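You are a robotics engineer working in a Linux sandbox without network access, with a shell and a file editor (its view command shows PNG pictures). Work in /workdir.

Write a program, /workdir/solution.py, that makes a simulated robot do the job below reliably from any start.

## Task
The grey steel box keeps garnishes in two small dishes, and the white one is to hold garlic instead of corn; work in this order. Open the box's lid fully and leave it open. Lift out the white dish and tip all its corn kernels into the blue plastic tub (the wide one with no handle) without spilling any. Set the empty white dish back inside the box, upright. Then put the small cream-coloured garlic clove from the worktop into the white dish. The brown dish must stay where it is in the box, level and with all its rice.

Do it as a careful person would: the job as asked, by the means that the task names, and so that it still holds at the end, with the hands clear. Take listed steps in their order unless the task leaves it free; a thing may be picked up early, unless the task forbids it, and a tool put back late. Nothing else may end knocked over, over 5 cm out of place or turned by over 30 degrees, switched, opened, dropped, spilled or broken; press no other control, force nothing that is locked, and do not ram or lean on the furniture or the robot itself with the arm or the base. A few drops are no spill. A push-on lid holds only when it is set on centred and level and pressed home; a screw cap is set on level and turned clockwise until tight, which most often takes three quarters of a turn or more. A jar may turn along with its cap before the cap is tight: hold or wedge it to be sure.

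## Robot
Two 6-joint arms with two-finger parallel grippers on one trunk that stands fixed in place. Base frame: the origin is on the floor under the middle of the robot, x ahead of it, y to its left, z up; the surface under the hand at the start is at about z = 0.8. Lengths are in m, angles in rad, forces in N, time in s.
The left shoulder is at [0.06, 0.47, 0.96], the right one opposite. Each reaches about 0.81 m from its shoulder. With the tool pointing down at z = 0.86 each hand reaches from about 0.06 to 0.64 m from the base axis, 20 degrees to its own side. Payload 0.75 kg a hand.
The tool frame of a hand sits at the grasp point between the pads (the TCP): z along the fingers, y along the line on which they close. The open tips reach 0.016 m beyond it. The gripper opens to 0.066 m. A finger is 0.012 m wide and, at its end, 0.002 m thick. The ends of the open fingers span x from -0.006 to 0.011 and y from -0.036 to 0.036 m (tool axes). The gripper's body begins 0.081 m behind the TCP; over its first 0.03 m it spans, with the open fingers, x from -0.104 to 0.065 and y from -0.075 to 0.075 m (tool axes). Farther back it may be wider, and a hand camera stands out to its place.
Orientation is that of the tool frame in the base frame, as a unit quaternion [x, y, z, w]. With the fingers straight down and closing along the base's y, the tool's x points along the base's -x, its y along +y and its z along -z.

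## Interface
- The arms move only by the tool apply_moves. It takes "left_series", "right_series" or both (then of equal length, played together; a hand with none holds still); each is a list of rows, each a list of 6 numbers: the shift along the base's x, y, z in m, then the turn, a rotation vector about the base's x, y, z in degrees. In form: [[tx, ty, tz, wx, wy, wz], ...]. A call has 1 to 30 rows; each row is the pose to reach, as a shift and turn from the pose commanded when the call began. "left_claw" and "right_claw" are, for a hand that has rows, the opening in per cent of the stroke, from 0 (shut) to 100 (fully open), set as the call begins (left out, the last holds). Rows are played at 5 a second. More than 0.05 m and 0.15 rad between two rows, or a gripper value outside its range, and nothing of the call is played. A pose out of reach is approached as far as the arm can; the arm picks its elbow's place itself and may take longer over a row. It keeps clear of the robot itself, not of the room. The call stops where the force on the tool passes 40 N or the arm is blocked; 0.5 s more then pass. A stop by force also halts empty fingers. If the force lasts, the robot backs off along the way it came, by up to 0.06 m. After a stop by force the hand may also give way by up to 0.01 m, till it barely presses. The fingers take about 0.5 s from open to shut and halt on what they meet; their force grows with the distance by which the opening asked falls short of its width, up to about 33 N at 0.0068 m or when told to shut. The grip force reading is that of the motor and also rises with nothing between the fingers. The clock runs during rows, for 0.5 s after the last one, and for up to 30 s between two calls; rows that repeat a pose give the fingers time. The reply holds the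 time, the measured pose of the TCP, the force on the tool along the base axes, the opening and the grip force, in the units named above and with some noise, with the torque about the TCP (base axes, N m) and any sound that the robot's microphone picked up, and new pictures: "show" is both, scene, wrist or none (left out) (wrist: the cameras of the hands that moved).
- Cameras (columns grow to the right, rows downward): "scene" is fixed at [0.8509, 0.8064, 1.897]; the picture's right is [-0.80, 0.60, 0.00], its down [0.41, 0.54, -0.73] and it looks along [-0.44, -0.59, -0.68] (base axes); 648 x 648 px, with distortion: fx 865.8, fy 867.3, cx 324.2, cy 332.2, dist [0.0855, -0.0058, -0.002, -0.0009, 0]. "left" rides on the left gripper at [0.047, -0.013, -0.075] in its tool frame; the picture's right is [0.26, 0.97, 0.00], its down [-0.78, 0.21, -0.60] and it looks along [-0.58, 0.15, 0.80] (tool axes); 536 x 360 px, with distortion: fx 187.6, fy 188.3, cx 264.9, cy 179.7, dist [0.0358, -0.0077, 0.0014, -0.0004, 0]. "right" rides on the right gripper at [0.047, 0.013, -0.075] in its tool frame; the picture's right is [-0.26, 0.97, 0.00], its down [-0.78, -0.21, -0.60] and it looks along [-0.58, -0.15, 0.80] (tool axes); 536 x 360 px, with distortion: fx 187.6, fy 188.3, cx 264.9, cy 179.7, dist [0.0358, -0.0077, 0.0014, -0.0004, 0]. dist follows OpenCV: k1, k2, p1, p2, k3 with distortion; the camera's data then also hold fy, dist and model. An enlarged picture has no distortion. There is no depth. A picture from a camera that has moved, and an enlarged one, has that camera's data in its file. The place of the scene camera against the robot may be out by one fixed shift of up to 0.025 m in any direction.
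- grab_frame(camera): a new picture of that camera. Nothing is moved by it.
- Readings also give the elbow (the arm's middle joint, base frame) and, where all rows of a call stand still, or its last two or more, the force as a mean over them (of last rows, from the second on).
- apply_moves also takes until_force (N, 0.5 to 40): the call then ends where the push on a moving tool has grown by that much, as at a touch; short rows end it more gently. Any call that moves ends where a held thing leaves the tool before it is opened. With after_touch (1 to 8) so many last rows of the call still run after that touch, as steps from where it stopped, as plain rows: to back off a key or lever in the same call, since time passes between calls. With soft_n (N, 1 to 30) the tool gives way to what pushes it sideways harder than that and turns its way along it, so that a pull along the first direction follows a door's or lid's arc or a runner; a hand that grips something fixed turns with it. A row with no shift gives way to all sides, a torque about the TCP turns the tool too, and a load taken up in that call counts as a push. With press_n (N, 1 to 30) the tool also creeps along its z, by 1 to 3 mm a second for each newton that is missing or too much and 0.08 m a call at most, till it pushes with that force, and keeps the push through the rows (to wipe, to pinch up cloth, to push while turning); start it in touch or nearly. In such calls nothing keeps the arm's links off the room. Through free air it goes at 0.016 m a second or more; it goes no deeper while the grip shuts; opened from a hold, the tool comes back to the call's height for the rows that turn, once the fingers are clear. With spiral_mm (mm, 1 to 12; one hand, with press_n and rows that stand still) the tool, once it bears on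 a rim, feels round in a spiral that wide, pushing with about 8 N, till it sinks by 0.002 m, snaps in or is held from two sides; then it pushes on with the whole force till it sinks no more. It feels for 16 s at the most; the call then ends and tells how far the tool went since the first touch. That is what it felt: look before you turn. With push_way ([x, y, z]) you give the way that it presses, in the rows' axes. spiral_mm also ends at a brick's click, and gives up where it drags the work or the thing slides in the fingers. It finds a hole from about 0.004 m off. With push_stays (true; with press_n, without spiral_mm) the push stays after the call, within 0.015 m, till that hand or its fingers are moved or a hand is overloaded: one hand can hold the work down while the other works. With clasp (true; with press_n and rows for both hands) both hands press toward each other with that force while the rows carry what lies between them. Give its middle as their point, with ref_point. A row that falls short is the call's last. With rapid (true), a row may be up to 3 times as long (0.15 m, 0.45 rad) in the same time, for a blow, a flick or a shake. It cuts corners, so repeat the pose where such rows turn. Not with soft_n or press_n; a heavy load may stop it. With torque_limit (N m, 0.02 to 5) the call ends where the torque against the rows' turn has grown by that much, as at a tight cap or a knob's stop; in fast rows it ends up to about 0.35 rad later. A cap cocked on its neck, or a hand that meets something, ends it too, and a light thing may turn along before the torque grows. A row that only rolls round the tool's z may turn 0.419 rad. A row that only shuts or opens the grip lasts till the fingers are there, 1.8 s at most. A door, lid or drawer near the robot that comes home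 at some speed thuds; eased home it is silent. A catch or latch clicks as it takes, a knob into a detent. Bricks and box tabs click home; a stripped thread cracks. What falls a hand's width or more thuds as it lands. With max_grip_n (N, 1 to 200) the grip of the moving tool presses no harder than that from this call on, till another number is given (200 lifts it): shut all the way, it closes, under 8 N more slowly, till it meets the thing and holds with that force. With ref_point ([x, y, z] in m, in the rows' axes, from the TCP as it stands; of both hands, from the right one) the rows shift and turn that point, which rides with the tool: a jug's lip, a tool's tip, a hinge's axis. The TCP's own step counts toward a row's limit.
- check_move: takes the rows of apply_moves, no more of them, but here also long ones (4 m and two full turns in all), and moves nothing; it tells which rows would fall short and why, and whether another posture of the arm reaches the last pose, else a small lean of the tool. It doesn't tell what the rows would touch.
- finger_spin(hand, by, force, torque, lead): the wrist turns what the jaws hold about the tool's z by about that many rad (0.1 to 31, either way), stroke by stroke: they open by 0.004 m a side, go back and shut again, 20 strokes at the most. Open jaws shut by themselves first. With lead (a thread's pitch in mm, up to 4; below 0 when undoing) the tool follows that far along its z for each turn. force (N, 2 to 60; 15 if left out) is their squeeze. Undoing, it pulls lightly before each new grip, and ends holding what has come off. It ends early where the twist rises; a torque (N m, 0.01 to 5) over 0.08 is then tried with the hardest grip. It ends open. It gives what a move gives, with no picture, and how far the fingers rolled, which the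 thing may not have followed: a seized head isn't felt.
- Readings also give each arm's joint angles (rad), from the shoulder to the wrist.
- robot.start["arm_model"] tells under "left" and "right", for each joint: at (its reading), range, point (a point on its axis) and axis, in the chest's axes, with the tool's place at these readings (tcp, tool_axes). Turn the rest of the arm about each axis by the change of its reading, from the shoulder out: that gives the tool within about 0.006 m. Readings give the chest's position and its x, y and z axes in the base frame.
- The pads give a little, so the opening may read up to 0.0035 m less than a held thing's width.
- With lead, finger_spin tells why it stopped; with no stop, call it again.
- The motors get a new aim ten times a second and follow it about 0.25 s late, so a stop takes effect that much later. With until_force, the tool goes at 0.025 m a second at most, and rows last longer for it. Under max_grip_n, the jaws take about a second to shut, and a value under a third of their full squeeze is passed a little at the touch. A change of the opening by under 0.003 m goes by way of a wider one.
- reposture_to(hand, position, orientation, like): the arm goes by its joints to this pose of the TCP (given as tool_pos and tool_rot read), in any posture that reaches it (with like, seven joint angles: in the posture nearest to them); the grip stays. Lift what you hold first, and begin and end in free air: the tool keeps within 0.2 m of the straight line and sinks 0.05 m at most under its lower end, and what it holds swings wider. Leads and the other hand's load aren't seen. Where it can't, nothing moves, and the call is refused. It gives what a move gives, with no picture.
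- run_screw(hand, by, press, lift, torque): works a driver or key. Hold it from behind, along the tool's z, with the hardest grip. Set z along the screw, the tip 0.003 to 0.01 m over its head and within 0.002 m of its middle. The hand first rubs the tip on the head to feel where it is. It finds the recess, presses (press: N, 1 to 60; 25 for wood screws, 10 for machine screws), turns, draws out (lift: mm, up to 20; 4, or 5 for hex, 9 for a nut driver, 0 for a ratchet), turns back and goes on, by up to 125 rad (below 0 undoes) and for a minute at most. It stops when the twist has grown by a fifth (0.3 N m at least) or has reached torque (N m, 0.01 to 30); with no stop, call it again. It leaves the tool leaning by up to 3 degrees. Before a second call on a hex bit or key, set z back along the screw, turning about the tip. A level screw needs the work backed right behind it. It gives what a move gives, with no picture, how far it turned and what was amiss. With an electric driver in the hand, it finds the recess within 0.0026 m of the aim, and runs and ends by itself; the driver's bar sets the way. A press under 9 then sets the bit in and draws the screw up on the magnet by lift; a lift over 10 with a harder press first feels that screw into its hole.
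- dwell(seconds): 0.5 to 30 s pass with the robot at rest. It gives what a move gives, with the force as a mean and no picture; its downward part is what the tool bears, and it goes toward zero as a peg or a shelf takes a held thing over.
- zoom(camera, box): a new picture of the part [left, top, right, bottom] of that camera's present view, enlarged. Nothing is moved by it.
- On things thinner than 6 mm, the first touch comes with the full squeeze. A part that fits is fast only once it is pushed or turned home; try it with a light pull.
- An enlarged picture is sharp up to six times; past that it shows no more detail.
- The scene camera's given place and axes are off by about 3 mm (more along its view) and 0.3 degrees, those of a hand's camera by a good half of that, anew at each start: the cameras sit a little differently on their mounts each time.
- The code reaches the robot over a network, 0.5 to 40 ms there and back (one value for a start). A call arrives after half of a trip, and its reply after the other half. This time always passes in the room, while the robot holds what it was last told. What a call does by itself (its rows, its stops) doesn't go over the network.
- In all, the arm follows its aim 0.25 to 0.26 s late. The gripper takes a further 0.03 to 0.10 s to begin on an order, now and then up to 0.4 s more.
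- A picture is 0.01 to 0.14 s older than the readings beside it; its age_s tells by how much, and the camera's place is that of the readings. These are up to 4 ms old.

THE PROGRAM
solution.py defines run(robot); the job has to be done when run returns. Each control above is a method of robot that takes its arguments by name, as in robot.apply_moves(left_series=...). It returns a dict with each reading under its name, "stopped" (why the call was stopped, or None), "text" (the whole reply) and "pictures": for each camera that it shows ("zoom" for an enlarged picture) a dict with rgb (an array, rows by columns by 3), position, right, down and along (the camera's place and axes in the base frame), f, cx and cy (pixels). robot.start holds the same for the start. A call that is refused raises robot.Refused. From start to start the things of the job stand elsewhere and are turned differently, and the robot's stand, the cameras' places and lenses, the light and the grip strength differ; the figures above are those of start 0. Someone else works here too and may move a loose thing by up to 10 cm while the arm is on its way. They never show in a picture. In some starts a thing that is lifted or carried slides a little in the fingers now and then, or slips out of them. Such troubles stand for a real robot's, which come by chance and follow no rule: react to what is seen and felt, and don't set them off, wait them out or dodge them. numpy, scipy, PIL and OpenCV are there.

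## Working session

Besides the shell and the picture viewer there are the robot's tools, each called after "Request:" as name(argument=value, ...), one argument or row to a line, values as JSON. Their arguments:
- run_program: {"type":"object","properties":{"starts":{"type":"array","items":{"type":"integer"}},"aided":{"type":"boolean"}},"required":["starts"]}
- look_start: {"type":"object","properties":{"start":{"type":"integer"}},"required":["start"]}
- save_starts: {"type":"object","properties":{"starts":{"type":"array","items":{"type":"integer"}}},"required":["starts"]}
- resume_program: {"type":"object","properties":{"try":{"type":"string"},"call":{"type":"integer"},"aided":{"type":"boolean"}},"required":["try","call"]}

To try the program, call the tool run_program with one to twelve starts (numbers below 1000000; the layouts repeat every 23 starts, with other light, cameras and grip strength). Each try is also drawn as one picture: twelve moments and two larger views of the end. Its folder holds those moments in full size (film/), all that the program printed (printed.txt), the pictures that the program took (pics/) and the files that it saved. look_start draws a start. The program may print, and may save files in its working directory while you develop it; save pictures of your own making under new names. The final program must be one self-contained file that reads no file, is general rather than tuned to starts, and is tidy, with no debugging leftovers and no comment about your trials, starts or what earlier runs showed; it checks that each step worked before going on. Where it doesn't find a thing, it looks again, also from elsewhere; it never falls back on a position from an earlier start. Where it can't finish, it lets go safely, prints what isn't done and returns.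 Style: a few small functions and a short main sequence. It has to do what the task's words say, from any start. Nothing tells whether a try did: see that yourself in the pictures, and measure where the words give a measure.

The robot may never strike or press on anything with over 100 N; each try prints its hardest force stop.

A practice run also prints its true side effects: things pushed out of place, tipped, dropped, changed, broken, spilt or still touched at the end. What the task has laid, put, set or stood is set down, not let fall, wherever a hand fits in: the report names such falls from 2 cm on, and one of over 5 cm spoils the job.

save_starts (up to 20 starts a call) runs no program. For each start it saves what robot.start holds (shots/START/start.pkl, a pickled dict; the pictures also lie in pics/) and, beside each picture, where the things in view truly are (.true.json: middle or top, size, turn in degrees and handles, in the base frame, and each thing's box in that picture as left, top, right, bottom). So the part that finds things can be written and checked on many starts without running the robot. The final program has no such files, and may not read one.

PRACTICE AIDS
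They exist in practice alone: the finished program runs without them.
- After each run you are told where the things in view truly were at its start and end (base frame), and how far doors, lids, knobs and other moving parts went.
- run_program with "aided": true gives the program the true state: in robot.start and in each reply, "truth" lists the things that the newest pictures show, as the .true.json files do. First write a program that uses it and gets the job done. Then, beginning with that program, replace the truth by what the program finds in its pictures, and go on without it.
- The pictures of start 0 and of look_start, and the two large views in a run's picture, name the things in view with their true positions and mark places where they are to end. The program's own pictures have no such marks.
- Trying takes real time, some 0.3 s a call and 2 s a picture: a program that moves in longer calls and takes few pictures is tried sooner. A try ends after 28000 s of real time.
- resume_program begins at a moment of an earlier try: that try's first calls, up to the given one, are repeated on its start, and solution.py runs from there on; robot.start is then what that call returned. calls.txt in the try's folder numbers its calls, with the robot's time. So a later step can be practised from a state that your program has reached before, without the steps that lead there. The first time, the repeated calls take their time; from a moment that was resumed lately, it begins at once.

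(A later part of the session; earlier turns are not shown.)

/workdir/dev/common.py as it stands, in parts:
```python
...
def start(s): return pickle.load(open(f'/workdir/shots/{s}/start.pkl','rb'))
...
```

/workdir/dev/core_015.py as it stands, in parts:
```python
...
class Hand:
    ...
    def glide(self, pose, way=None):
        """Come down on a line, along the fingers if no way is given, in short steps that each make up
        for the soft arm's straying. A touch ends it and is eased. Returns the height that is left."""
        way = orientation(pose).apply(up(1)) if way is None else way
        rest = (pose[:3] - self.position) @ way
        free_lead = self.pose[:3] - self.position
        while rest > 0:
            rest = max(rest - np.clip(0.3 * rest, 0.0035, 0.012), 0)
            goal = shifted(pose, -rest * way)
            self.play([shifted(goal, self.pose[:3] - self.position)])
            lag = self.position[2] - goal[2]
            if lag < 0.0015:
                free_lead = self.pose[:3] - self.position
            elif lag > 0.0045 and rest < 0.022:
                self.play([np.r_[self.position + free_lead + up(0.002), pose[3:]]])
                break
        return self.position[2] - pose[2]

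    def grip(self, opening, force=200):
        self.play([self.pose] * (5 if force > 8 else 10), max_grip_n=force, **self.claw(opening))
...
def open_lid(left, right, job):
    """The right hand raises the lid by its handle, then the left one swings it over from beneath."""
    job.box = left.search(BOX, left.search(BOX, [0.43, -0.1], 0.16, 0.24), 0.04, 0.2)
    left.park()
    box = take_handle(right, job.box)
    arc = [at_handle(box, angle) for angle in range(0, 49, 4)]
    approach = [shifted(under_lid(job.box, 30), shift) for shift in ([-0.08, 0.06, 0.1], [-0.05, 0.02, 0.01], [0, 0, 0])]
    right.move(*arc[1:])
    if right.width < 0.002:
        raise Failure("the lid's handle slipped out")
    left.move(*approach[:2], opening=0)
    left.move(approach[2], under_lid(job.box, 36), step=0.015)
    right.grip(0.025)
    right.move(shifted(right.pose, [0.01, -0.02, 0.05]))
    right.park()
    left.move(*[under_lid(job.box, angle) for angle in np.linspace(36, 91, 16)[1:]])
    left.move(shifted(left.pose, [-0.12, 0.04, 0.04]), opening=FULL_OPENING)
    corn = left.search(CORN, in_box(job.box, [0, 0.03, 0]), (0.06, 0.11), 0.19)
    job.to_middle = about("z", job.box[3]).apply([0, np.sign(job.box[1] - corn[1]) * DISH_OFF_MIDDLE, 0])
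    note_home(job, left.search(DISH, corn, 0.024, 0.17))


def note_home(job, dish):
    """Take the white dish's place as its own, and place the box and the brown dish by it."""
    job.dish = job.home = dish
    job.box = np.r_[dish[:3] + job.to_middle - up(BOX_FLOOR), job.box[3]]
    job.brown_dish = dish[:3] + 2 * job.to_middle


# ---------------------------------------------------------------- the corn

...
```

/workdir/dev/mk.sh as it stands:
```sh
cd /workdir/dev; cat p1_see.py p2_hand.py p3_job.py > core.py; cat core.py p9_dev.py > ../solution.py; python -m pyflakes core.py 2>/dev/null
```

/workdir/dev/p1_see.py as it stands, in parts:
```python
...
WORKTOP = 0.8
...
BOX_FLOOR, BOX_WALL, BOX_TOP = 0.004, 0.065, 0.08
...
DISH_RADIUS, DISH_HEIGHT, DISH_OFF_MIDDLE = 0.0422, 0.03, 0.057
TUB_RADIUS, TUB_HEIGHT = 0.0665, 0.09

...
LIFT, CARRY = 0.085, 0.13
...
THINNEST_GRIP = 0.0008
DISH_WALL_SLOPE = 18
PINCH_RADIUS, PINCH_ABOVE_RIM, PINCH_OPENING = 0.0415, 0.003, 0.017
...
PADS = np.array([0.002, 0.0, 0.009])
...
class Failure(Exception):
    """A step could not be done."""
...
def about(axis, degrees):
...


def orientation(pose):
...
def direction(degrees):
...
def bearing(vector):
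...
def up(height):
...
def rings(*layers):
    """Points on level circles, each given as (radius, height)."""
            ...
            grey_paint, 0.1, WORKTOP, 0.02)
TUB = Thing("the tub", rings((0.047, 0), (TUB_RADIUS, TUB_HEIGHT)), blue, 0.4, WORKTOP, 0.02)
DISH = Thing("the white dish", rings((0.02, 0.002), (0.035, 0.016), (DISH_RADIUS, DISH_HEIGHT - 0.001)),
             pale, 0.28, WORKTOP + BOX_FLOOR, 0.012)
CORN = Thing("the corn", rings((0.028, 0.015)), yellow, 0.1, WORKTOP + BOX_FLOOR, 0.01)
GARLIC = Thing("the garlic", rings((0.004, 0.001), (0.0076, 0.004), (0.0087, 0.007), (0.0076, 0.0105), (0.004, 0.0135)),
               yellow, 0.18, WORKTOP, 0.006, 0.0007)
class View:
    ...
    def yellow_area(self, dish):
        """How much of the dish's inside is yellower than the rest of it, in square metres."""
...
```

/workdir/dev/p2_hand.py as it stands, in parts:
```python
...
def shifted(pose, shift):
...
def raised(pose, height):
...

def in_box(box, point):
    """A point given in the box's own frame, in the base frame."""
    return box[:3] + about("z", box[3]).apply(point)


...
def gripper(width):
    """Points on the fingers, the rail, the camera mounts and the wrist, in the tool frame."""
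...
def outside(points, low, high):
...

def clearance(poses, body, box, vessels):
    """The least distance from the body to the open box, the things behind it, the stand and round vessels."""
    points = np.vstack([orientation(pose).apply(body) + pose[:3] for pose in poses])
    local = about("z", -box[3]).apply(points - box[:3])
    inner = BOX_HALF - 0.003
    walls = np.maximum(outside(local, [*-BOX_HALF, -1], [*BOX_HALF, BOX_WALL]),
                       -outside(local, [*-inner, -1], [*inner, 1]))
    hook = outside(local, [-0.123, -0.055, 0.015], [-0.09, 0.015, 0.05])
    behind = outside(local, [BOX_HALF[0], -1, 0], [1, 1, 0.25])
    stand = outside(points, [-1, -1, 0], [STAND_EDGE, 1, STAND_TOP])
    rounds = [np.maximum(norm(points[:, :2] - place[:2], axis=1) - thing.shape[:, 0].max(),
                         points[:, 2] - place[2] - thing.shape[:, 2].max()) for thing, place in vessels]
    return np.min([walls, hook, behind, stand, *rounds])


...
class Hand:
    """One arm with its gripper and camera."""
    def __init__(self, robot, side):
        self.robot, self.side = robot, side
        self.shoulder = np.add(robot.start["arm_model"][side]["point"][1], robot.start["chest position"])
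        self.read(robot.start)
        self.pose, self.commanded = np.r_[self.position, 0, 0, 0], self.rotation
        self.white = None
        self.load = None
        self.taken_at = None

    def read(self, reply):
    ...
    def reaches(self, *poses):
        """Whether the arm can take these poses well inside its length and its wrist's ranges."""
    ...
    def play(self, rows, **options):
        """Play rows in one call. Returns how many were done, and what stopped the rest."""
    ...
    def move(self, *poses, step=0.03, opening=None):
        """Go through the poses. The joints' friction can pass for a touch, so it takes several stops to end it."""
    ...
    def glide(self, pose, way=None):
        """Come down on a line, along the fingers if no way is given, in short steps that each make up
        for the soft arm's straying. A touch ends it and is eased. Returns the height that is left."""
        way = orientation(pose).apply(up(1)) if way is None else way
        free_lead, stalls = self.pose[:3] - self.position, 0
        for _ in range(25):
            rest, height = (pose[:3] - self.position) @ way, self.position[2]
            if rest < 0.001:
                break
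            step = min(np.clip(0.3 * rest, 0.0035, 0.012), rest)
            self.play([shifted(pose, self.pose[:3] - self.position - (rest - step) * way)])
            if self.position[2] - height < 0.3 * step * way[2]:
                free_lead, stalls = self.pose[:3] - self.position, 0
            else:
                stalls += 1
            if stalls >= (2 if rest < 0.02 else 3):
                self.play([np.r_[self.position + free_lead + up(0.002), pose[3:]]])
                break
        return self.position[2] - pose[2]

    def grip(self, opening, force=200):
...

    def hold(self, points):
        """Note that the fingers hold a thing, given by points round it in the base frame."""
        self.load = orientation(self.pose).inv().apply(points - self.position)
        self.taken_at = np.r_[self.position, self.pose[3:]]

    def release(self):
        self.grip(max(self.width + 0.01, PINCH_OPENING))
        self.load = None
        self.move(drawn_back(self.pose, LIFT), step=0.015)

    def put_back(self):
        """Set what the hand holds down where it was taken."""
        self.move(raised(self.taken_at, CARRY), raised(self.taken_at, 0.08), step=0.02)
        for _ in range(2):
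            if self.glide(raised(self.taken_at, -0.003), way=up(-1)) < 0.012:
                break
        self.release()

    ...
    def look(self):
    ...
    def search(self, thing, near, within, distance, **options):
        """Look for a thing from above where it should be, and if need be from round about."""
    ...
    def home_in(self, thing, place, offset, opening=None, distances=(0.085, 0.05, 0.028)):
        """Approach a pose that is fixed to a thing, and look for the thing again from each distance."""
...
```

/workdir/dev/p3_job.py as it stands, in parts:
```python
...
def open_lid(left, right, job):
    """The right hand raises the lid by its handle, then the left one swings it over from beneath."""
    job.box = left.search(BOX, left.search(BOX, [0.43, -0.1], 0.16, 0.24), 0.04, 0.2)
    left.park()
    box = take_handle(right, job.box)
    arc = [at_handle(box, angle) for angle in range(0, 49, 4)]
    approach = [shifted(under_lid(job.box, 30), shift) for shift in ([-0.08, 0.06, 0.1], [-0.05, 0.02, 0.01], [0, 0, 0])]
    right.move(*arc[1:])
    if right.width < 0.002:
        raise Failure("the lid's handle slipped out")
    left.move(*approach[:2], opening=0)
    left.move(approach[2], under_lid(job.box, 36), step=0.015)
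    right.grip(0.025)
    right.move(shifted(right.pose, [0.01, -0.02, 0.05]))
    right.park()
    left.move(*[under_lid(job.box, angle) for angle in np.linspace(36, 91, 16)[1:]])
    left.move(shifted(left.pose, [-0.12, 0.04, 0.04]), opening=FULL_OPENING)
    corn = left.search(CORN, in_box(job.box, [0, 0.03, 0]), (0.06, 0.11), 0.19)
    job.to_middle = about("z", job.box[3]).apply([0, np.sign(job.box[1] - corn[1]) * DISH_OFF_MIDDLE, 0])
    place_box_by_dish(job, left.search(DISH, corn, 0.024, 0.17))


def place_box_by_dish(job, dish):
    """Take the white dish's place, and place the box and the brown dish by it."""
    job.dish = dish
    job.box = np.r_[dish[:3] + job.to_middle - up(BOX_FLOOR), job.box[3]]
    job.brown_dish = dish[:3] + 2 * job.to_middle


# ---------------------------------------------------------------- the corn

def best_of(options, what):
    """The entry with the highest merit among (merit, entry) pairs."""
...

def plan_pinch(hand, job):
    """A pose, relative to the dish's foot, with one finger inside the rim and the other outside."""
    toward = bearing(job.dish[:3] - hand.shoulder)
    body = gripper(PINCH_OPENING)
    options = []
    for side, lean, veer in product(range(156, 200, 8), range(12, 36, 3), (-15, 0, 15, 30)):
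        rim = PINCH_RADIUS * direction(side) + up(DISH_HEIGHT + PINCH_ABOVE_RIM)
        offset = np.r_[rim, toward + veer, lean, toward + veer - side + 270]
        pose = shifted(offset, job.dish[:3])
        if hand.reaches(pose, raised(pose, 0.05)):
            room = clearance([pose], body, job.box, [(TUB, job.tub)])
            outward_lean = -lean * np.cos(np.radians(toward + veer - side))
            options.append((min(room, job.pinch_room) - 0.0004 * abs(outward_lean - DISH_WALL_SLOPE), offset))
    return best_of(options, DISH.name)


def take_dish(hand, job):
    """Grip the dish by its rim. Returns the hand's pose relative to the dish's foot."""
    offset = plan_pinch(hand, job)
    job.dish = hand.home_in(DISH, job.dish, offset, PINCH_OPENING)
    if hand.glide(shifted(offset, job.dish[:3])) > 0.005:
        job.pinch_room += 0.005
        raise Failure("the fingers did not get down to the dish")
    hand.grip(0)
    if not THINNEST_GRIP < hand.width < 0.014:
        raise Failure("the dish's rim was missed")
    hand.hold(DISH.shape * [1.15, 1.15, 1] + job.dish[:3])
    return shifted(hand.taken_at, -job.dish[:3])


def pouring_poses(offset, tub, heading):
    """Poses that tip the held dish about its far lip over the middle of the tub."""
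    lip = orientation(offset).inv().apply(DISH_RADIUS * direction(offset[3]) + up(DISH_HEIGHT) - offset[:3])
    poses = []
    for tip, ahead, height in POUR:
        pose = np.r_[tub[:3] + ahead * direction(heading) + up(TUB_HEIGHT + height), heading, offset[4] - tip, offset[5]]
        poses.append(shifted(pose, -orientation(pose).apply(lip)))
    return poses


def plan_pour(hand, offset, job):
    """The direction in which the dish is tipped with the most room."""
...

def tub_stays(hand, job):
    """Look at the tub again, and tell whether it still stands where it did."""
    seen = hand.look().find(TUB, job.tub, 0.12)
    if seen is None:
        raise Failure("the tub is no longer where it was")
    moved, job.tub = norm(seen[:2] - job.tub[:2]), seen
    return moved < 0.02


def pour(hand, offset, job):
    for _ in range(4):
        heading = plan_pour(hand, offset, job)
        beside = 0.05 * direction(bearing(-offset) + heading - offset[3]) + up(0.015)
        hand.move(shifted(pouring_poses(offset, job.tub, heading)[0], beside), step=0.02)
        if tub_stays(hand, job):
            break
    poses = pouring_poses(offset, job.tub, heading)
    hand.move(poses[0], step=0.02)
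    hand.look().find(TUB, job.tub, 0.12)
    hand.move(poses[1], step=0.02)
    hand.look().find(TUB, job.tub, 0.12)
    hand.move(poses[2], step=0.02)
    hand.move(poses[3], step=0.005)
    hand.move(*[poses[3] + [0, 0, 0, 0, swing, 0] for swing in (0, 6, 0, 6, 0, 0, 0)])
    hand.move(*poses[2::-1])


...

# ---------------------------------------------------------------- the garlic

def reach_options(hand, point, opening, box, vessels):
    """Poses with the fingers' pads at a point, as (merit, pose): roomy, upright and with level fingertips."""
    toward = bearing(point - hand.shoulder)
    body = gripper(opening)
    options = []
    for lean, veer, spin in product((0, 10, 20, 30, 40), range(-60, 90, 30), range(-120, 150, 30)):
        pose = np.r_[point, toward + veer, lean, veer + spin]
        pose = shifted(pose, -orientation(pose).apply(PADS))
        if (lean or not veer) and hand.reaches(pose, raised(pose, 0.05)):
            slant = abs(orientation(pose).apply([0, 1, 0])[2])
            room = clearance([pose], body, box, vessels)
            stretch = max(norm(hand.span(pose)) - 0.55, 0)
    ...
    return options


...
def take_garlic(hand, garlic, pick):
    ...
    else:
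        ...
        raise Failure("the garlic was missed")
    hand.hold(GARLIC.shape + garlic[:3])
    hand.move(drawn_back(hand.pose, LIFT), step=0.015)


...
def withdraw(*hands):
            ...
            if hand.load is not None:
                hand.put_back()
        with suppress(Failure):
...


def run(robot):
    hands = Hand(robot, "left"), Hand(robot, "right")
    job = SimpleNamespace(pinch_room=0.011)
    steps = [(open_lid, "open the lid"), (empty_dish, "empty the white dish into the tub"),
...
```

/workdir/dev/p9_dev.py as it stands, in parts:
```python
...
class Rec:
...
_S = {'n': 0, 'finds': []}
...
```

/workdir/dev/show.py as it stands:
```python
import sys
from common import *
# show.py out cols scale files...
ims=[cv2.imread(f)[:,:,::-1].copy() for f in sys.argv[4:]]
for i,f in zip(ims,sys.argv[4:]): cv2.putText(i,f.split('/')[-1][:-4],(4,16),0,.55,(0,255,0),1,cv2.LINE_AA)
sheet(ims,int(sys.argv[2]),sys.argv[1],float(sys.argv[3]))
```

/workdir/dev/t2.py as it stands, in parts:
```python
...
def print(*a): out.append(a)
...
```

```bash
cd /workdir/dev; python - <<'E'
p=open('p1_see.py').read()
p=p.replace("pale, 0.28,","pale, 0.33,")
p=p.replace("TUB_RADIUS, TUB_HEIGHT = 0.0665, 0.09","TUB_RADIUS, TUB_FOOT_RADIUS, TUB_HEIGHT = 0.0665, 0.047, 0.09").replace("rings((0.047, 0),","rings((TUB_FOOT_RADIUS, 0),")
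open('p1_see.py','w').write(p)

p=open('p2_hand.py').read()
p=p.replace('''def in_box(box, point):''','''def padded(pose):
    """The pose that has the middle of the fingers' pads where the given one has the TCP."""
    return shifted(pose, -orientation(pose).apply(PADS))


def in_box(box, point):''')
p=p.replace('''def clearance(poses, body, box, vessels):''','''def room_in_tub(pose, body, tub):
    """The least distance from the body to the wall of the tub that it reaches into."""
    points = orientation(pose).apply(body) + pose[:3] - tub[:3]
    wall = np.interp(points[:, 2], (0, TUB_HEIGHT), (TUB_FOOT_RADIUS, TUB_RADIUS)) - 0.002
    return np.maximum(wall - norm(points[:, :2], axis=1), points[:, 2] - TUB_HEIGHT).min()


def clearance(poses, body, box, vessels):''')
old=p[p.index("    def hold(self"):p.index("    def release(self")]
p=p.replace(old,'''    def hold(self, points, berth):
        """Note the held thing: points round it, as seen from the TCP at the pose where it can be set down."""
        self.load, self.berth = orientation(berth).inv().apply(points - berth[:3]), berth

''')
p=p.replace("self.taken_at = None","self.berth = None").replace("self.taken_at","self.berth").replace("def put_back(self):\n        \"\"\"Set what the hand holds down where it was taken.\"\"\"","def set_down(self):")
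open('p2_hand.py','w').write(p)

p=open('p3_job.py').read()
old=p[p.index("def place_box_by_dish"):p.index("# ---------------------------------------------------------------- the corn")]
p=p.replace(old,'''def note_home(job, dish):
    """Take the white dish's place as its own, and place the box and the brown dish by it."""
    job.dish = job.home = dish
    job.box = np.r_[dish[:3] + job.to_middle - up(BOX_FLOOR), job.box[3]]
    job.brown_dish = dish[:3] + 2 * job.to_middle


''').replace("place_box_by_dish","note_home")
old=p[p.index("def plan_pinch"):p.index("def pouring_poses")]
p=p.replace(old,'''def plan_pinch(hand, job):
    """A pose, relative to the foot of the dish at its place, with one finger inside the rim and one outside."""
    toward = bearing(job.home[:3] - hand.shoulder)
    body = gripper(PINCH_OPENING)
    options = []
    for side, lean, veer in product(range(156, 200, 8), range(12, 36, 3), (-15, 0, 15, 30)):
        rim = PINCH_RADIUS * direction(side) + up(DISH_HEIGHT + PINCH_ABOVE_RIM)
        pinch = np.r_[rim, toward + veer, lean, toward + veer - side + 270]
        pose = shifted(pinch, job.home[:3])
        if hand.reaches(pose, raised(pose, 0.05)):
            room = clearance([pose], body, job.box, [(TUB, job.tub)])
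            outward_lean = -lean * np.cos(np.radians(toward + veer - side))
            options.append((min(room, job.pinch_room) - 0.0004 * abs(outward_lean - DISH_WALL_SLOPE), pinch))
    return best_of(options, DISH.name)


def adapt_pinch(hand, pinch, job):
    """The pinch, turned and rocked to fit where the dish has fallen. The pads rock the dish along as they shut."""
    straight = pinch[5] - pinch[3] + bearing(job.dish[:3] - hand.shoulder)
    pads = pinch[:3] + orientation(pinch).apply(PADS)
    body = gripper(PINCH_OPENING)
    in_tub = norm(job.dish[:2] - job.tub[:2]) < TUB_RADIUS
    options = []
    for turn, rock in product(straight + np.arange(-150, 151, 15), range(-40, 41, 5)):
        heading, pitch, roll = (about("z", turn) * orientation(pinch) * about("x", rock)).as_euler("ZYZ", degrees=True)
        heading -= 360 * np.round((heading - roll - pinch[3] + pinch[5] - turn) / 360)
        offset = padded(np.r_[about("z", turn).apply(pads), heading, 180 - pitch, roll])
        pose = shifted(offset, job.dish[:3])
        if hand.reaches(pose, raised(pose, 0.05)):
            room = clearance([pose], body, job.box, [(DISH, job.brown_dish)] + ([] if in_tub else [(TUB, job.tub)]))
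            room = min(room, room_in_tub(pose, body, job.tub)) if in_tub else room
            options.append((min(room, 0.008) - 0.0002 * abs(rock) - 0.00001 * abs(turn), offset))
    return best_of(options, DISH.name)


def take_dish(hand, job):
    """Lift the dish by its rim. Returns the hand's pose relative to the foot of the level dish."""
    pinch = plan_pinch(hand, job)
    at_home = norm(job.dish[:2] - job.home[:2]) < 0.02
    offset = pinch if at_home else adapt_pinch(hand, pinch, job)
    job.dish = hand.home_in(DISH, job.dish, offset, PINCH_OPENING)
    if hand.glide(shifted(offset, job.dish[:3])) > 0.005:
        job.pinch_room += 0.005
        raise Failure("the fingers did not get down to the dish")
    hand.grip(0)
    if not THINNEST_GRIP < hand.width < 0.014:
        raise Failure("the dish's rim was missed")
    if at_home:
        note_home(job, job.dish)
    hand.hold(DISH.shape * [1.15, 1.15, 1] + job.home[:3], shifted(pinch, job.home[:3]))
    hand.move(raised(hand.pose, CARRY), step=0.012)
    return pinch


''')
old=p[p.index("def pour("):p.index("# ---------------------------------------------------------------- the garlic")]
p=p.replace(old,'''def pour(hand, pinch, job):
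    for _ in range(4):
        heading = plan_pour(hand, pinch, job)
        hand.move(pouring_poses(pinch, job.tub, heading)[0], step=0.02)
        if tub_stays(hand, job):
            break
    else:
        raise Failure("the tub does not stand still")
    *tipping, tipped = pouring_poses(pinch, job.tub, heading)
    hand.move(*tipping, step=0.02)
    hand.move(*[tipped + [0, 0, 0, 0, swing, 0] for swing in (0, 6, 0, 6, 0, 0, 0)], step=0.005)
    hand.move(*tipping[::-1])


def find_dish(hand, job):
    """Find the white dish in the box or, should it have fallen, in the tub."""
    for near, within in ((job.home, 0.048), (job.tub, 0.012)):
        with suppress(Failure):
            return hand.search(DISH, near, within, 0.15)
    raise Failure("the white dish was not found")


def holds_corn(hand, job):
    """Find the white dish, see that it stands upright, and tell whether there is corn in it."""
    job.dish = find_dish(hand, job)
    if job.dish[2] < DISH.foot - 0.013:
        raise Failure("the white dish lies upside down")
    return hand.look().yellow_area(job.dish) > 15e-6


def empty_dish(left, right, job):
    job.tub = left.search(TUB, [0.4, 0.22], 0.2, 0.22)
    full = holds_corn(left, job)
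    pinch = take_dish(left, job)
    if full:
        pour(left, pinch, job)
    left.set_down()
    if holds_corn(left, job) or norm(job.dish[:2] - job.tub[:2]) < TUB_RADIUS:
        raise Failure("the white dish is not back in the box and empty")


''')
p=p.replace("def pouring_poses(offset,","def pouring_poses(pinch,")
a=p.index("def pouring_poses");b=p.index("def tub_stays")
p=p[:a]+p[a:b].replace("offset","pinch")+p[b:]
p=p.replace('''        pose = np.r_[point, toward + veer, lean, veer + spin]
        pose = shifted(pose, -orientation(pose).apply(PADS))
''','''        pose = padded(np.r_[point, toward + veer, lean, veer + spin])
''')
p=p.replace("hand.hold(GARLIC.shape + garlic[:3])","hand.hold(GARLIC.shape + garlic[:3], np.r_[hand.position, pick[3:]])")
p=p.replace("hand.put_back()","hand.set_down()")
open('p3_job.py','w').write(p)

p=open('p9_dev.py').read()
if '_RESUME' not in p:
    p=p.replace('''def run(robot):
    robot = Rec(robot)
''','''_RESUME = None
def run(robot):
    robot = Rec(robot)
    if _RESUME:
        global open_lid
        robot.start = dict(robot.start, arm_model={s: {'point': [0, [.06, y, 0]]} for s, y in (('left', .47), ('right', -.47))})
        robot.start['chest position'] = [0, 0, .96]
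        _S['rep'] = robot.start
        def open_lid(left, right, job):
            job.box = np.array([0, 0, 0, _RESUME[3]]); job.to_middle = about('z', job.box[3]).apply([0, -DISH_OFF_MIDDLE, 0]); note_home(job, np.array(_RESUME))
        _init = Hand.__init__
        def init(s, robot, side):
            _init(s, robot, side); h, p, r = s.rotation.as_euler('ZYZ', degrees=True)
            h -= 360*np.round((h-r)/360); s.pose = np.r_[s.position, h, 180-p, r]
        Hand.__init__ = init
''')
    open('p9_dev.py','w').write(p)
open('res.sh','w').write('sh /workdir/dev/mk.sh; sed -i "s/^_RESUME = None/_RESUME = $1/" /workdir/solution.py\n')
E
sh res.sh "[0.4241,-0.0697,0.8125,-1.8]"; grep -n "^_RESUME" ../solution.py
```

```text
827:_RESUME = [0.4241,-0.0697,0.8125,-1.8]
```

Request:
resume_program(
  try="016_start100",
  call=71,
  aided=true,
)

```text
start 100: the program ran to its end; ended at 287 s after 132 calls; force stops 0; side effects: none; picture: runs/017_start100/film.png
truly, at the start (base frame, m): cash box lid middle [0.429, -0.12, 0.873], turned to -0.0 degrees (shut 0.0, open 100.0); plastic tub middle [0.358, 0.152, 0.845], turned -93.0 degrees; garlic clove middle [0.252, 0.089, 0.807], turned 47.0 degrees; cash box hook middle [0.331, -0.131, 0.834], turned to 80.0 degrees (shut 0.0, open 80.0); cash box middle [0.43, -0.12, 0.832], turned -90.0 degrees; press lever middle [0.65, -0.1, 0.997], turned to 115.0 degrees (shut -14.0, open 115.0); press plate middle [0.647, 0.215, 0.933], turned to 105.0 degrees (shut 0.0, open 105.0)
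truly, at the end (base frame, m): cash box lid middle [0.544, -0.124, 0.953], turned to 100.0 degrees (shut 0.0, open 100.0); dip dish middle [0.42, -0.068, 0.819], turned -2.0 degrees; plastic tub middle [0.358, 0.143, 0.845], turned -90.0 degrees; cash box top [0.431, -0.125, 0.804], turned -89.0 degrees; garlic clove middle [0.421, -0.07, 0.818], turned 113.0 degrees; dip dish middle [0.431, -0.185, 0.819], turned -89.0 degrees; cash box hook middle [0.331, -0.137, 0.834], turned to 80.0 degrees (shut 0.0, open 80.0); plastic cup middle [0.57, -0.45, 0.854], turned -90.0 degrees; cash box middle [0.431, -0.125, 0.832], turned -89.0 degrees; press plate middle [0.647, 0.215, 0.933], turned to 105.0 degrees (shut 0.0, open 105.0); enamel mug middle [0.57, -0.59, 0.84], turned -70.0 degrees; kitchen scale middle [0.63, 0.42, 0.809], turned -90.0 degrees
truly, parts that move: cash box lid turns from 0 (shut) to 100 (open) degrees: -0 at the start, -0 to 100 on the way, 100 at the end; cash box hook turns from 0 (shut) to 80 (open) degrees: 80 at the start, 80 to 80 on the way, 80 at the end; press lever turns from -14 (shut) to 115 (open) degrees: 115 at the start, 115 to 115 on the way, 115 at the end; press plate turns from 0 (shut) to 105 (open) degrees: 105 at the start, 105 to 105 on the way, 105 at the end; kitchen scale tare button slides from 0 (shut) to 2 (open) mm: -0 at the start, -0 to -0 on the way, -0 at the end
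```

```bash
cd /workdir; grep -n "best\|see\|grip\|glide\|yellow" runs/017_start100/mylog.txt | sed -e 's/  */ /g; s/\[ /[/g; s/ \]/]/g' | sed -n 1,30p | cut -c1-190; cd runs/017_start100; python /workdir/dev/show.py /tmp/a.png 3 0.8 $(ls v*.jpg | sed -n '7,15p')
```

```text
1:1 l grip 0.032 w 0.0322 moved [0. 0.2 -1.1]
3:4 r grip 0.037 w 0.0375 moved [-0.1 -0.1 0.3]
6:8 l grip 0.066 w 0.066 moved [0. -0.6 0.]
7: see 9 l the tub [0.3524 0.1439 0.8066 0.0643] vs truth [-8.6 -5.1 6.6] [0.34, 0.44, 0.0]
9: see 11 l the white dish None vs truth None None
11: see 13 l the white dish None vs truth None None
13: see 15 l the white dish None vs truth None [0.22, -0.47, -0.73]
15: see 17 l the white dish None vs truth None [0.17, -0.51, -0.7]
17: see 19 l the white dish None vs truth None None
19: see 21 l the white dish [0.3553 0.1415 0.8073 0.317] vs truth [-10.7 -10.5 3.3] [0.41, -0.46, -0.99]
20:yellow 1814
21:best the white dish 7.3 [-0.04 0.011 0.033 -70.995 18. 35.005]
22:best the white dish -10.3 [-0.02 -0.032 0.033 -79.904 20.468 -43.628]
24: see 24 l the white dish [0.3639 0.148 0.8115 -3.7376] vs truth [-2.1 -4. 7.5] [0.42, -0.48, -0.99]
25:31 l glide [0.3405 0.1336 0.8912] err [-1.2 0.8 -1.6] w 0.0172 [[0,1,0 2,2,-1 0,0,0 -1,-1,-1 -1,0,0 0,1,-1 -1,1,-2]]
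26: see 32 l the white dish [0.3658 0.15 0.8121 -11.7333] vs truth [-0.2 -2. 8.1] [0.32, -0.6, -1.0]
27:37 l glide [0.3437 0.1281 0.8712] err [2.2 -1.3 1.1] w 0.0172 [[-3,0,-2 0,-1,0 1,0,1 2,0,2 2,-1,1]]
28: see 38 l the white dish [0.3659 0.1507 0.812 -13.0548] vs truth [-0.1 -1.3 8.] [0.34, -0.59, -1.0]
29:44 l glide [0.3455 0.1191 0.8449] err [0.4 -0.6 -0.4] w 0.0169 [[0,-1,2 0,0,0 0,1,0 -1,1,-1 -2,2,-3 0,-1,0]]
30:45 l grip 0 w 0.0072 moved [0.5 -1.2 0.8]
32:best the tub 8.4 -143.11
34: see 48 l the tub [0.3534 0.1375 0.8035 -0.4102] vs truth [-4.6 -5.5 3.5] [0.62, 0.74, 0.01]
39:62 l glide [0.3842 -0.0583 0.8425] err [-0.6 0.6 10.5] w 0.0024 [[-1,1,4 0,-1,6 0,0,-1 -1,2,-3 0,1,7 2,-3,8 -1,1,-7 0,0,3 0,-1,3 -1,2,-7]]
40:63 l grip 0.017 w 0.0174 moved [0.4 -0.3 1.5]
43:66 l grip 0.066 w 0.0654 moved [-0.1 0. 0.6]
44: see 67 l the white dish [0.4118 -0.0666 0.8109 -2.0447] vs truth [-9.2 -0.6 6.9] [0.55, -0.14, -0.84]
45:yellow 0
47: see 70 l the white dish [0.4117 -0.0669 0.811 -3.2035] vs truth [-9.3 -0.9 7.] [0.58, -0.16, -0.86]
48: see 71 l the garlic None vs truth None None
50: see 73 l the garlic None vs truth None None
```

View /tmp/a.png

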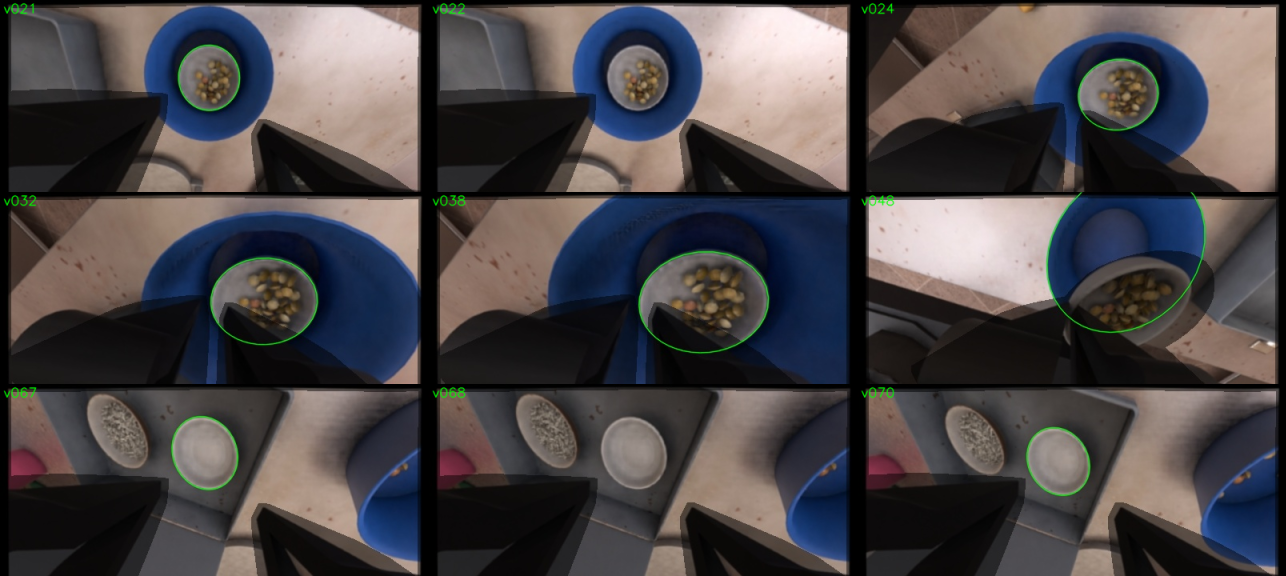

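```bash
cd /workdir; grep -n "see.*white dish" runs/016_start103/mylog.txt | sed -n 5p | cut -c1-100; grep -A22 -m1 "l grip 0 w 0.002" runs/016_start103/mylog.txt | sed -e 's/  */ /g; s/\[ /[/g; s/ \]/]/g' | cut -c1-100
cd dev; python - <<'E'
p=open('p1_see.py').read()
p=p.replace("blue, 0.4, WORKTOP","blue, 0.3, WORKTOP")
open('p1_see.py','w').write(p)
p=open('p9_dev.py').read()
p=p.replace('''        Hand.__init__ = init
''','''        Hand.__init__ = init
        if len(_RESUME) > 4:
            h = Hand(robot, 'left'); h.move(h.pose + _RESUME[4]); del _RESUME[4:]
            robot.start = dict(robot.start, **{k: v for k, v in _S['rep'].items() if k.startswith('left')})
''')
open('p9_dev.py','w').write(p)
E
```

```text
38:  see 53 l the white dish [ 0.4254 -0.0179  0.8063 -4.125 ] vs truth [-2.6  3.1  2.3] [0.57, -0.2
```

```bash
cd /workdir; sed -n 39,58p runs/016_start103/mylog.txt | sed -e 's/  */ /g; s/\[ /[/g; s/ \]/]/g' | cut -c1-90
```

```text
59 l glide [0.3855 -0.0065 0.8393] err [0.1 0.3 -0.8] w 0.0179 [[0,1,1 1,0,0 1,0,0 1,0,0 0
60 l grip 0 w 0.0043 moved [1.1 -2.1 2.]
61 l t92 to [0.3877 -0.0131 0.9676] [-69. 15. 37.] err [-1.5 4.5 -28.4] F [0. -2. -10.] w 
best the tub 19.5 -121.293
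62 l t96 to [0.3969 0.2922 0.9708] [-121. 0. 37.] err [-2.3 -0.2 -7.2] F [16. -8. 1.] w 0.
 see 63 l the tub [0.3972 0.3224 0.7966 0.2491] vs truth [-0.8 3.4 -3.4] [0.64, 0.75, 0.02
64 l t98 to [0.3704 0.341 0.9576] [-121. 0. 37.] err [-1.8 0.4 -4.2] F [13. -7. -0.] w 0.0
 see 65 l the tub [0.3945 0.3195 0.7957 -2.7134] vs truth [-3.5 0.5 -4.3] [0.72, 0.78, 0.0
66 l t100 to [0.3762 0.3505 0.9757] [-121. -30. 37.] err [-1.3 0.7 1.6] F [6. -4. 0.] w 0.
 see 67 l the tub None vs truth None None
68 l t102 to [0.3701 0.3405 0.9713] [-121. -63. 37.] err [-1.6 1.5 5.7] F [2. -0. 4.] w 0.
69 l t104 to [0.3454 0.2999 0.9547] [-121. -107. 37.] err [-2.1 4.7 4.4] F [-4. 10. 5.] w 
70 l t106 to [0.3454 0.2999 0.9547] [-121. -107. 37.] err [-1.8 2.6 4.3] F [-4. 6. 4.] w 0
71 l t110 to [0.3704 0.341 0.9576] [-121. 0. 37.] err [-6. 3.7 -2.3] F [-4. 0. -4.] w 0.00
72 l t115 to [0.3867 -0.0083 0.9205] [-69. 15. 37.] err [-1.8 4.3 3.7] F [1. -2. 5.] w 0.0
89 l glide [0.3867 -0.0083 0.8375] err [-0.3 -1.1 2.] w 0.0042 [[-1,2,-3 1,-1,2 1,0,1 0,0,
90 l grip 0.017 w 0.0171 moved [2.5 5.7 -10.2]
91 l t131 to [0.3841 0.0162 0.907] [-69. 15. 37.] err [-3.8 3.1 -19.6] F [10. -15. -4.] w 
92 l t135 to [0.4021 0.0132 0.9779] [-53. 15. -53.] err [-0.8 4.1 -10.3] F [-6. 9. -6.] w 
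93 l grip 0.066 w 0.0658 moved [-0.6 0. 0.5]
```

```bash
cd /workdir/dev; python - <<'E'
p=open('p2_hand.py').read()
old=p[p.index("        free_lead, stalls ="):p.index("        return self.position[2] - pose[2]")]
p=p.replace(old,'''        free_lead = self.pose[:3] - self.position
        for _ in range(25):
            rest, height = (pose[:3] - self.position) @ way, self.position[2]
            if rest < 0.001:
                break
            step = min(np.clip(0.3 * rest, 0.0035, 0.012), rest)
            self.play([shifted(pose, self.pose[:3] - self.position - (rest - step) * way)])
            lead = self.pose[:3] - self.position
            if (self.position[2] - height) / way[2] > 0.7 * step:
                free_lead = lead
            elif (lead - free_lead)[2] / way[2] > (1.7 if rest < 0.02 else 2.7) * step:
                self.play([np.r_[self.position + free_lead + up(0.002), pose[3:]]])
                break
''')
open('p2_hand.py','w').write(p)
E
sh res.sh "[0.4254,-0.0179,0.8063,0,[0.0,-0.19,0,0,0,0]]"
```

```text
(no output)
```

Request:
resume_program(
  try="016_start103",
  call=71,
  aided=true,
)

```text
start 103: the program ran to its end; ended at 246 s after 82 calls; force stops 0; side effects: dish was dropped, not set down; picture: runs/018_start103/film.png
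truly, at the start (base frame, m): cash box lid middle [0.429, -0.07, 0.873], turned to -0.0 degrees (shut 0.0, open 100.0); plastic tub middle [0.398, 0.319, 0.845], turned 39.0 degrees; garlic clove middle [0.32, 0.084, 0.807], turned -147.0 degrees; cash box hook middle [0.331, -0.081, 0.834], turned to 80.0 degrees (shut 0.0, open 80.0); cash box middle [0.43, -0.07, 0.832], turned -90.0 degrees; press lever middle [0.65, -0.05, 0.997], turned to 115.0 degrees (shut -14.0, open 115.0)
truly, at the end (base frame, m): cash box lid middle [0.543, -0.073, 0.953], turned to 100.0 degrees (shut 0.0, open 100.0); dip dish middle [0.383, 0.105, 0.815], turned -142.0 degrees; plastic tub middle [0.398, 0.319, 0.845], turned 39.0 degrees; cash box top [0.429, -0.074, 0.804], turned -90.0 degrees; garlic clove middle [0.32, 0.084, 0.807], turned -147.0 degrees; dip dish middle [0.43, -0.134, 0.819], turned -90.0 degrees; plastic cup middle [0.57, -0.4, 0.854], turned -90.0 degrees; kitchen scale tare button middle [0.544, 0.415, 0.819], slid to -0.0 (shut 0.0, open 0.002); press plate middle [0.647, 0.265, 0.933], turned to 105.0 degrees (shut 0.0, open 105.0); cash box hook middle [0.33, -0.085, 0.834], turned to 80.0 degrees (shut 0.0, open 80.0); enamel mug middle [0.57, -0.54, 0.84], turned -70.0 degrees; cash box middle [0.429, -0.074, 0.832], turned -90.0 degrees; kitchen scale middle [0.63, 0.47, 0.809], turned -90.0 degrees
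truly, parts that move: cash box lid turns from 0 (shut) to 100 (open) degrees: -0 at the start, -0 to 100 on the way, 100 at the end; cash box hook turns from 0 (shut) to 80 (open) degrees: 80 at the start, 80 to 80 on the way, 80 at the end; press lever turns from -14 (shut) to 115 (open) degrees: 115 at the start, 115 to 115 on the way, 115 at the end; kitchen scale tare button slides from 0 (shut) to 2 (open) mm: -0 at the start, -0 to -0 on the way, -0 at the end; press plate turns from 0 (shut) to 105 (open) degrees: 105 at the start, 105 to 105 on the way, 105 at the end
Trouble: the white dish was not found
Trouble: the white dish was not found
Trouble: the white dish was not found
Not done: empty the white dish into the tub; put the garlic into the white dish
```

```bash
cd /workdir/dev; sh res.sh "[0.4254,-0.0179,0.8063,0]"
```

```text
(no output)
```

Request:
resume_program(
  try="016_start103",
  call=68,
  aided=true,
)

```text
start 103: the program ran to its end; ended at 293 s after 131 calls; force stops 0; side effects: none; picture: runs/019_start103/film.png
truly, at the start (base frame, m): cash box lid middle [0.429, -0.07, 0.873], turned to -0.0 degrees (shut 0.0, open 100.0); plastic tub middle [0.398, 0.319, 0.845], turned 39.0 degrees; garlic clove middle [0.32, 0.084, 0.807], turned -147.0 degrees; cash box hook middle [0.331, -0.081, 0.834], turned to 80.0 degrees (shut 0.0, open 80.0); cash box middle [0.43, -0.07, 0.832], turned -90.0 degrees; press lever middle [0.65, -0.05, 0.997], turned to 115.0 degrees (shut -14.0, open 115.0)
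truly, at the end (base frame, m): cash box lid middle [0.543, -0.073, 0.953], turned to 100.0 degrees (shut 0.0, open 100.0); dip dish middle [0.421, -0.016, 0.819], turned -99.0 degrees; plastic tub middle [0.383, 0.347, 0.845], turned 36.0 degrees; cash box top [0.429, -0.074, 0.804], turned -90.0 degrees; garlic clove middle [0.422, -0.023, 0.819], turned -164.0 degrees; dip dish middle [0.43, -0.134, 0.819], turned -90.0 degrees; kitchen scale tare button middle [0.544, 0.415, 0.819], slid to -0.0 (shut 0.0, open 0.002); plastic cup middle [0.57, -0.4, 0.854], turned -90.0 degrees; press plate middle [0.647, 0.265, 0.933], turned to 105.0 degrees (shut 0.0, open 105.0); cash box hook middle [0.33, -0.085, 0.834], turned to 80.0 degrees (shut 0.0, open 80.0); enamel mug middle [0.57, -0.54, 0.84], turned -70.0 degrees; cash box middle [0.429, -0.074, 0.832], turned -90.0 degrees; kitchen scale middle [0.63, 0.47, 0.809], turned -90.0 degrees
truly, parts that move: cash box lid turns from 0 (shut) to 100 (open) degrees: -0 at the start, -0 to 100 on the way, 100 at the end; cash box hook turns from 0 (shut) to 80 (open) degrees: 80 at the start, 80 to 80 on the way, 80 at the end; press lever turns from -14 (shut) to 115 (open) degrees: 115 at the start, 115 to 115 on the way, 115 at the end; kitchen scale tare button slides from 0 (shut) to 2 (open) mm: -0 at the start, -0 to -0 on the way, -0 at the end; press plate turns from 0 (shut) to 105 (open) degrees: 105 at the start, 105 to 105 on the way, 105 at the end
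```

Request:
resume_program(
  try="016_start103",
  call=70,
  aided=true,
)

```text
start 103: the program ran to its end; ended at 156 s after 40 calls; force stops 0; side effects: dish was dropped, not set down; picture: runs/020_start103/film.png
truly, at the start (base frame, m): cash box lid middle [0.429, -0.07, 0.873], turned to -0.0 degrees (shut 0.0, open 100.0); plastic tub middle [0.398, 0.319, 0.845], turned 39.0 degrees; garlic clove middle [0.32, 0.084, 0.807], turned -147.0 degrees; cash box hook middle [0.331, -0.081, 0.834], turned to 80.0 degrees (shut 0.0, open 80.0); cash box middle [0.43, -0.07, 0.832], turned -90.0 degrees; press lever middle [0.65, -0.05, 0.997], turned to 115.0 degrees (shut -14.0, open 115.0)
truly, at the end (base frame, m): cash box lid middle [0.543, -0.073, 0.953], turned to 100.0 degrees (shut 0.0, open 100.0); dip dish middle [0.388, 0.315, 0.821], turned -164.0 degrees; plastic tub middle [0.394, 0.32, 0.845], turned 47.0 degrees; cash box top [0.429, -0.074, 0.804], turned -90.0 degrees; garlic clove middle [0.32, 0.084, 0.807], turned -147.0 degrees; dip dish middle [0.43, -0.134, 0.819], turned -90.0 degrees; kitchen scale tare button middle [0.544, 0.415, 0.819], slid to -0.0 (shut 0.0, open 0.002); press plate middle [0.647, 0.265, 0.933], turned to 105.0 degrees (shut 0.0, open 105.0); kitchen scale middle [0.63, 0.47, 0.809], turned -90.0 degrees; plastic cup middle [0.57, -0.4, 0.854], turned -90.0 degrees; tortilla press middle [0.65, 0.122, 0.843], turned -90.0 degrees; cash box hook middle [0.33, -0.085, 0.834], turned to 80.0 degrees (shut 0.0, open 80.0); enamel mug middle [0.57, -0.54, 0.84], turned -70.0 degrees; cash box middle [0.429, -0.074, 0.832], turned -90.0 degrees
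truly, parts that move: cash box lid turns from 0 (shut) to 100 (open) degrees: -0 at the start, -0 to 100 on the way, 100 at the end; cash box hook turns from 0 (shut) to 80 (open) degrees: 80 at the start, 80 to 80 on the way, 80 at the end; press lever turns from -14 (shut) to 115 (open) degrees: 115 at the start, 115 to 115 on the way, 115 at the end; kitchen scale tare button slides from 0 (shut) to 2 (open) mm: -0 at the start, -0 to -0 on the way, -0 at the end; press plate turns from 0 (shut) to 105 (open) degrees: 105 at the start, 105 to 105 on the way, 105 at the end
Trouble: the left hand was held up (out of reach)
Trouble: the left hand was held up (out of reach)
Trouble: the left hand was held up (out of reach)
Not done: empty the white dish into the tub; put the garlic into the white dish
```

Request:
resume_program(
  try="016_start103",
  call=72,
  aided=true,
)

```text
start 103: the program ran to its end; ended at 247 s after 113 calls; force stops 0; side effects: none; picture: runs/021_start103/film.png
truly, at the start (base frame, m): cash box lid middle [0.429, -0.07, 0.873], turned to -0.0 degrees (shut 0.0, open 100.0); plastic tub middle [0.398, 0.319, 0.845], turned 39.0 degrees; garlic clove middle [0.32, 0.084, 0.807], turned -147.0 degrees; cash box hook middle [0.331, -0.081, 0.834], turned to 80.0 degrees (shut 0.0, open 80.0); cash box middle [0.43, -0.07, 0.832], turned -90.0 degrees; press lever middle [0.65, -0.05, 0.997], turned to 115.0 degrees (shut -14.0, open 115.0)
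truly, at the end (base frame, m): cash box lid middle [0.542, -0.073, 0.953], turned to 100.0 degrees (shut 0.0, open 100.0); dip dish middle [0.416, -0.014, 0.819], turned -90.0 degrees; plastic tub middle [0.398, 0.319, 0.845], turned 39.0 degrees; cash box top [0.429, -0.074, 0.804], turned -90.0 degrees; garlic clove middle [0.417, -0.022, 0.819], turned -163.0 degrees; dip dish middle [0.43, -0.134, 0.819], turned -90.0 degrees; plastic cup middle [0.57, -0.4, 0.854], turned -90.0 degrees; kitchen scale tare button middle [0.544, 0.415, 0.819], slid to -0.0 (shut 0.0, open 0.002); press plate middle [0.647, 0.265, 0.933], turned to 105.0 degrees (shut 0.0, open 105.0); cash box hook middle [0.33, -0.085, 0.834], turned to 80.0 degrees (shut 0.0, open 80.0); enamel mug middle [0.57, -0.54, 0.84], turned -70.0 degrees; cash box middle [0.429, -0.074, 0.832], turned -90.0 degrees; kitchen scale middle [0.63, 0.47, 0.809], turned -90.0 degrees
truly, parts that move: cash box lid turns from 0 (shut) to 100 (open) degrees: -0 at the start, -0 to 100 on the way, 100 at the end; cash box hook turns from 0 (shut) to 80 (open) degrees: 80 at the start, 80 to 80 on the way, 80 at the end; press lever turns from -14 (shut) to 115 (open) degrees: 115 at the start, 115 to 115 on the way, 115 at the end; kitchen scale tare button slides from 0 (shut) to 2 (open) mm: -0 at the start, -0 to -0 on the way, -0 at the end; press plate turns from 0 (shut) to 105 (open) degrees: 105 at the start, 105 to 105 on the way, 105 at the end
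```

```bash
cd /workdir; python dev/tr.py '019_start*' 'plastic tub' 'dip dish' | cut -c1-400; grep "best\|see.*dish\|l grip 0 \|l glide" runs/019_start103/mylog.txt | sed -e 's/  */ /g; s/\[ /[/g; s/ \]/]/g' | sed -n 6,18p | cut -c1-150; head -5 runs/020_start103/mylog.txt | cut -c1-220; python - <<'E'
import glob,subprocess
a=sorted(glob.glob('/workdir/runs/018_start103/v*.jpg'));b=sorted(glob.glob('/workdir/runs/019_start103/v*.jpg'))
subprocess.run(['python','/workdir/dev/show.py','/tmp/a.png','3','0.8',a[0],a[1],a[4],b[6],b[8],b[10]])
import cv2
im=cv2.imread(sorted(glob.glob('/workdir/runs/020_start103/film/*'))[-1]);print(im.shape);cv2.imwrite('/tmp/b.png',im)
E
```

```text
019_start103 plastic tub 0:[398,319,845,0] 1:[380,340,845,0] 42:[383,340,845,0] 44:[387,340,845,0] 47:[383,347,845,0]
019_start103 dip dish 10:[376,341,819,0] 12:[430,-134,819,0] 18:[376,341,819,0] 20:[430,-134,819,0] 22:[376,341,819,0] 43:[380,341,819,0] 47:[382,352,915,26] 48:[383,350,919,19] 50:[392,332,942,81] 51:[367,355,948,125] 52:[375,356,926,21] 53:[424,78,937,8] 54:[424,-16,892,6] 55:[423,-18,879,6] 56:[423,-19,868,6] 57:[423,-19,855,6] 58:[423,-19,843,6] 59:[422,-18,835,6] 60:[422,-19,828,6] 61:[423,-1
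 see 22 l the white dish [0.3755 0.3366 0.8015 0.6121] vs truth [-0.5 -4.4 -2.5] [0.41, -0.45, -0.99]
best the white dish 6.9 [-0.04 0.011 0.033 -68.17 15. 37.83]
best the white dish -0.2 [0.031 0.023 0.033 83.448 15.853 -41.554]
 see 25 l the white dish [0.3754 0.3455 0.8035 -0.5739] vs truth [-0.6 4.5 -0.5] [0.5, -0.4, -0.99]
32 l glide [0.4044 0.3551 0.8846] err [-0.1 0.4 -0.3] w 0.0166 [[0,-2,0 0,-1,-1 0,0,0 1,-1,0 0,0,0 1,0,0 0,0,0]]
 see 33 l the white dish [0.3754 0.3456 0.8042 -2.6423] vs truth [-0.6 4.6 0.2] [0.53, -0.46, -1.0]
38 l glide [0.4051 0.3612 0.8641] err [0.6 0.2 0.3] w 0.0166 [[0,0,1 0,-1,0 0,1,0 0,0,-1 1,0,0]]
 see 39 l the white dish [0.3752 0.3461 0.8039 -2.5885] vs truth [-0.8 5.1 -0.1] [0.41, -0.58, -1.0]
45 l glide [0.4058 0.3692 0.8368] err [-0.2 0.3 0.7] w 0.0165 [[0,0,0 0,0,1 0,0,0 0,0,-1 1,0,-1 0,0,1]]
46 l grip 0 w 0.0094 moved [0.2 0.4 -0.1]
best the tub 17.4 126.694
65 l glide [0.3855 -0.0065 0.8363] err [0.4 -0.3 8.1] w 0.0028 [[0,0,-1 0,-1,1 0,-1,-1 0,-1,0 -1,0,1 -1,0,0 0,-1,0 0,0,1 0,-1,2 1,-1,2 -1,3,-7]]
 see 70 l the white dish [0.4177 -0.0194 0.8056 -1.9565] vs truth [-5.3 -0.4 1.6] [0.57, -0.1, -0.8]
1 l grip 0.02 w 0.0206 moved [ 0.4 -0.2  1. ]
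stop 2 out of reach
stop 3 out of reach
stop 4 out of reach
stop 5 out of reach
(400, 640, 3)
```

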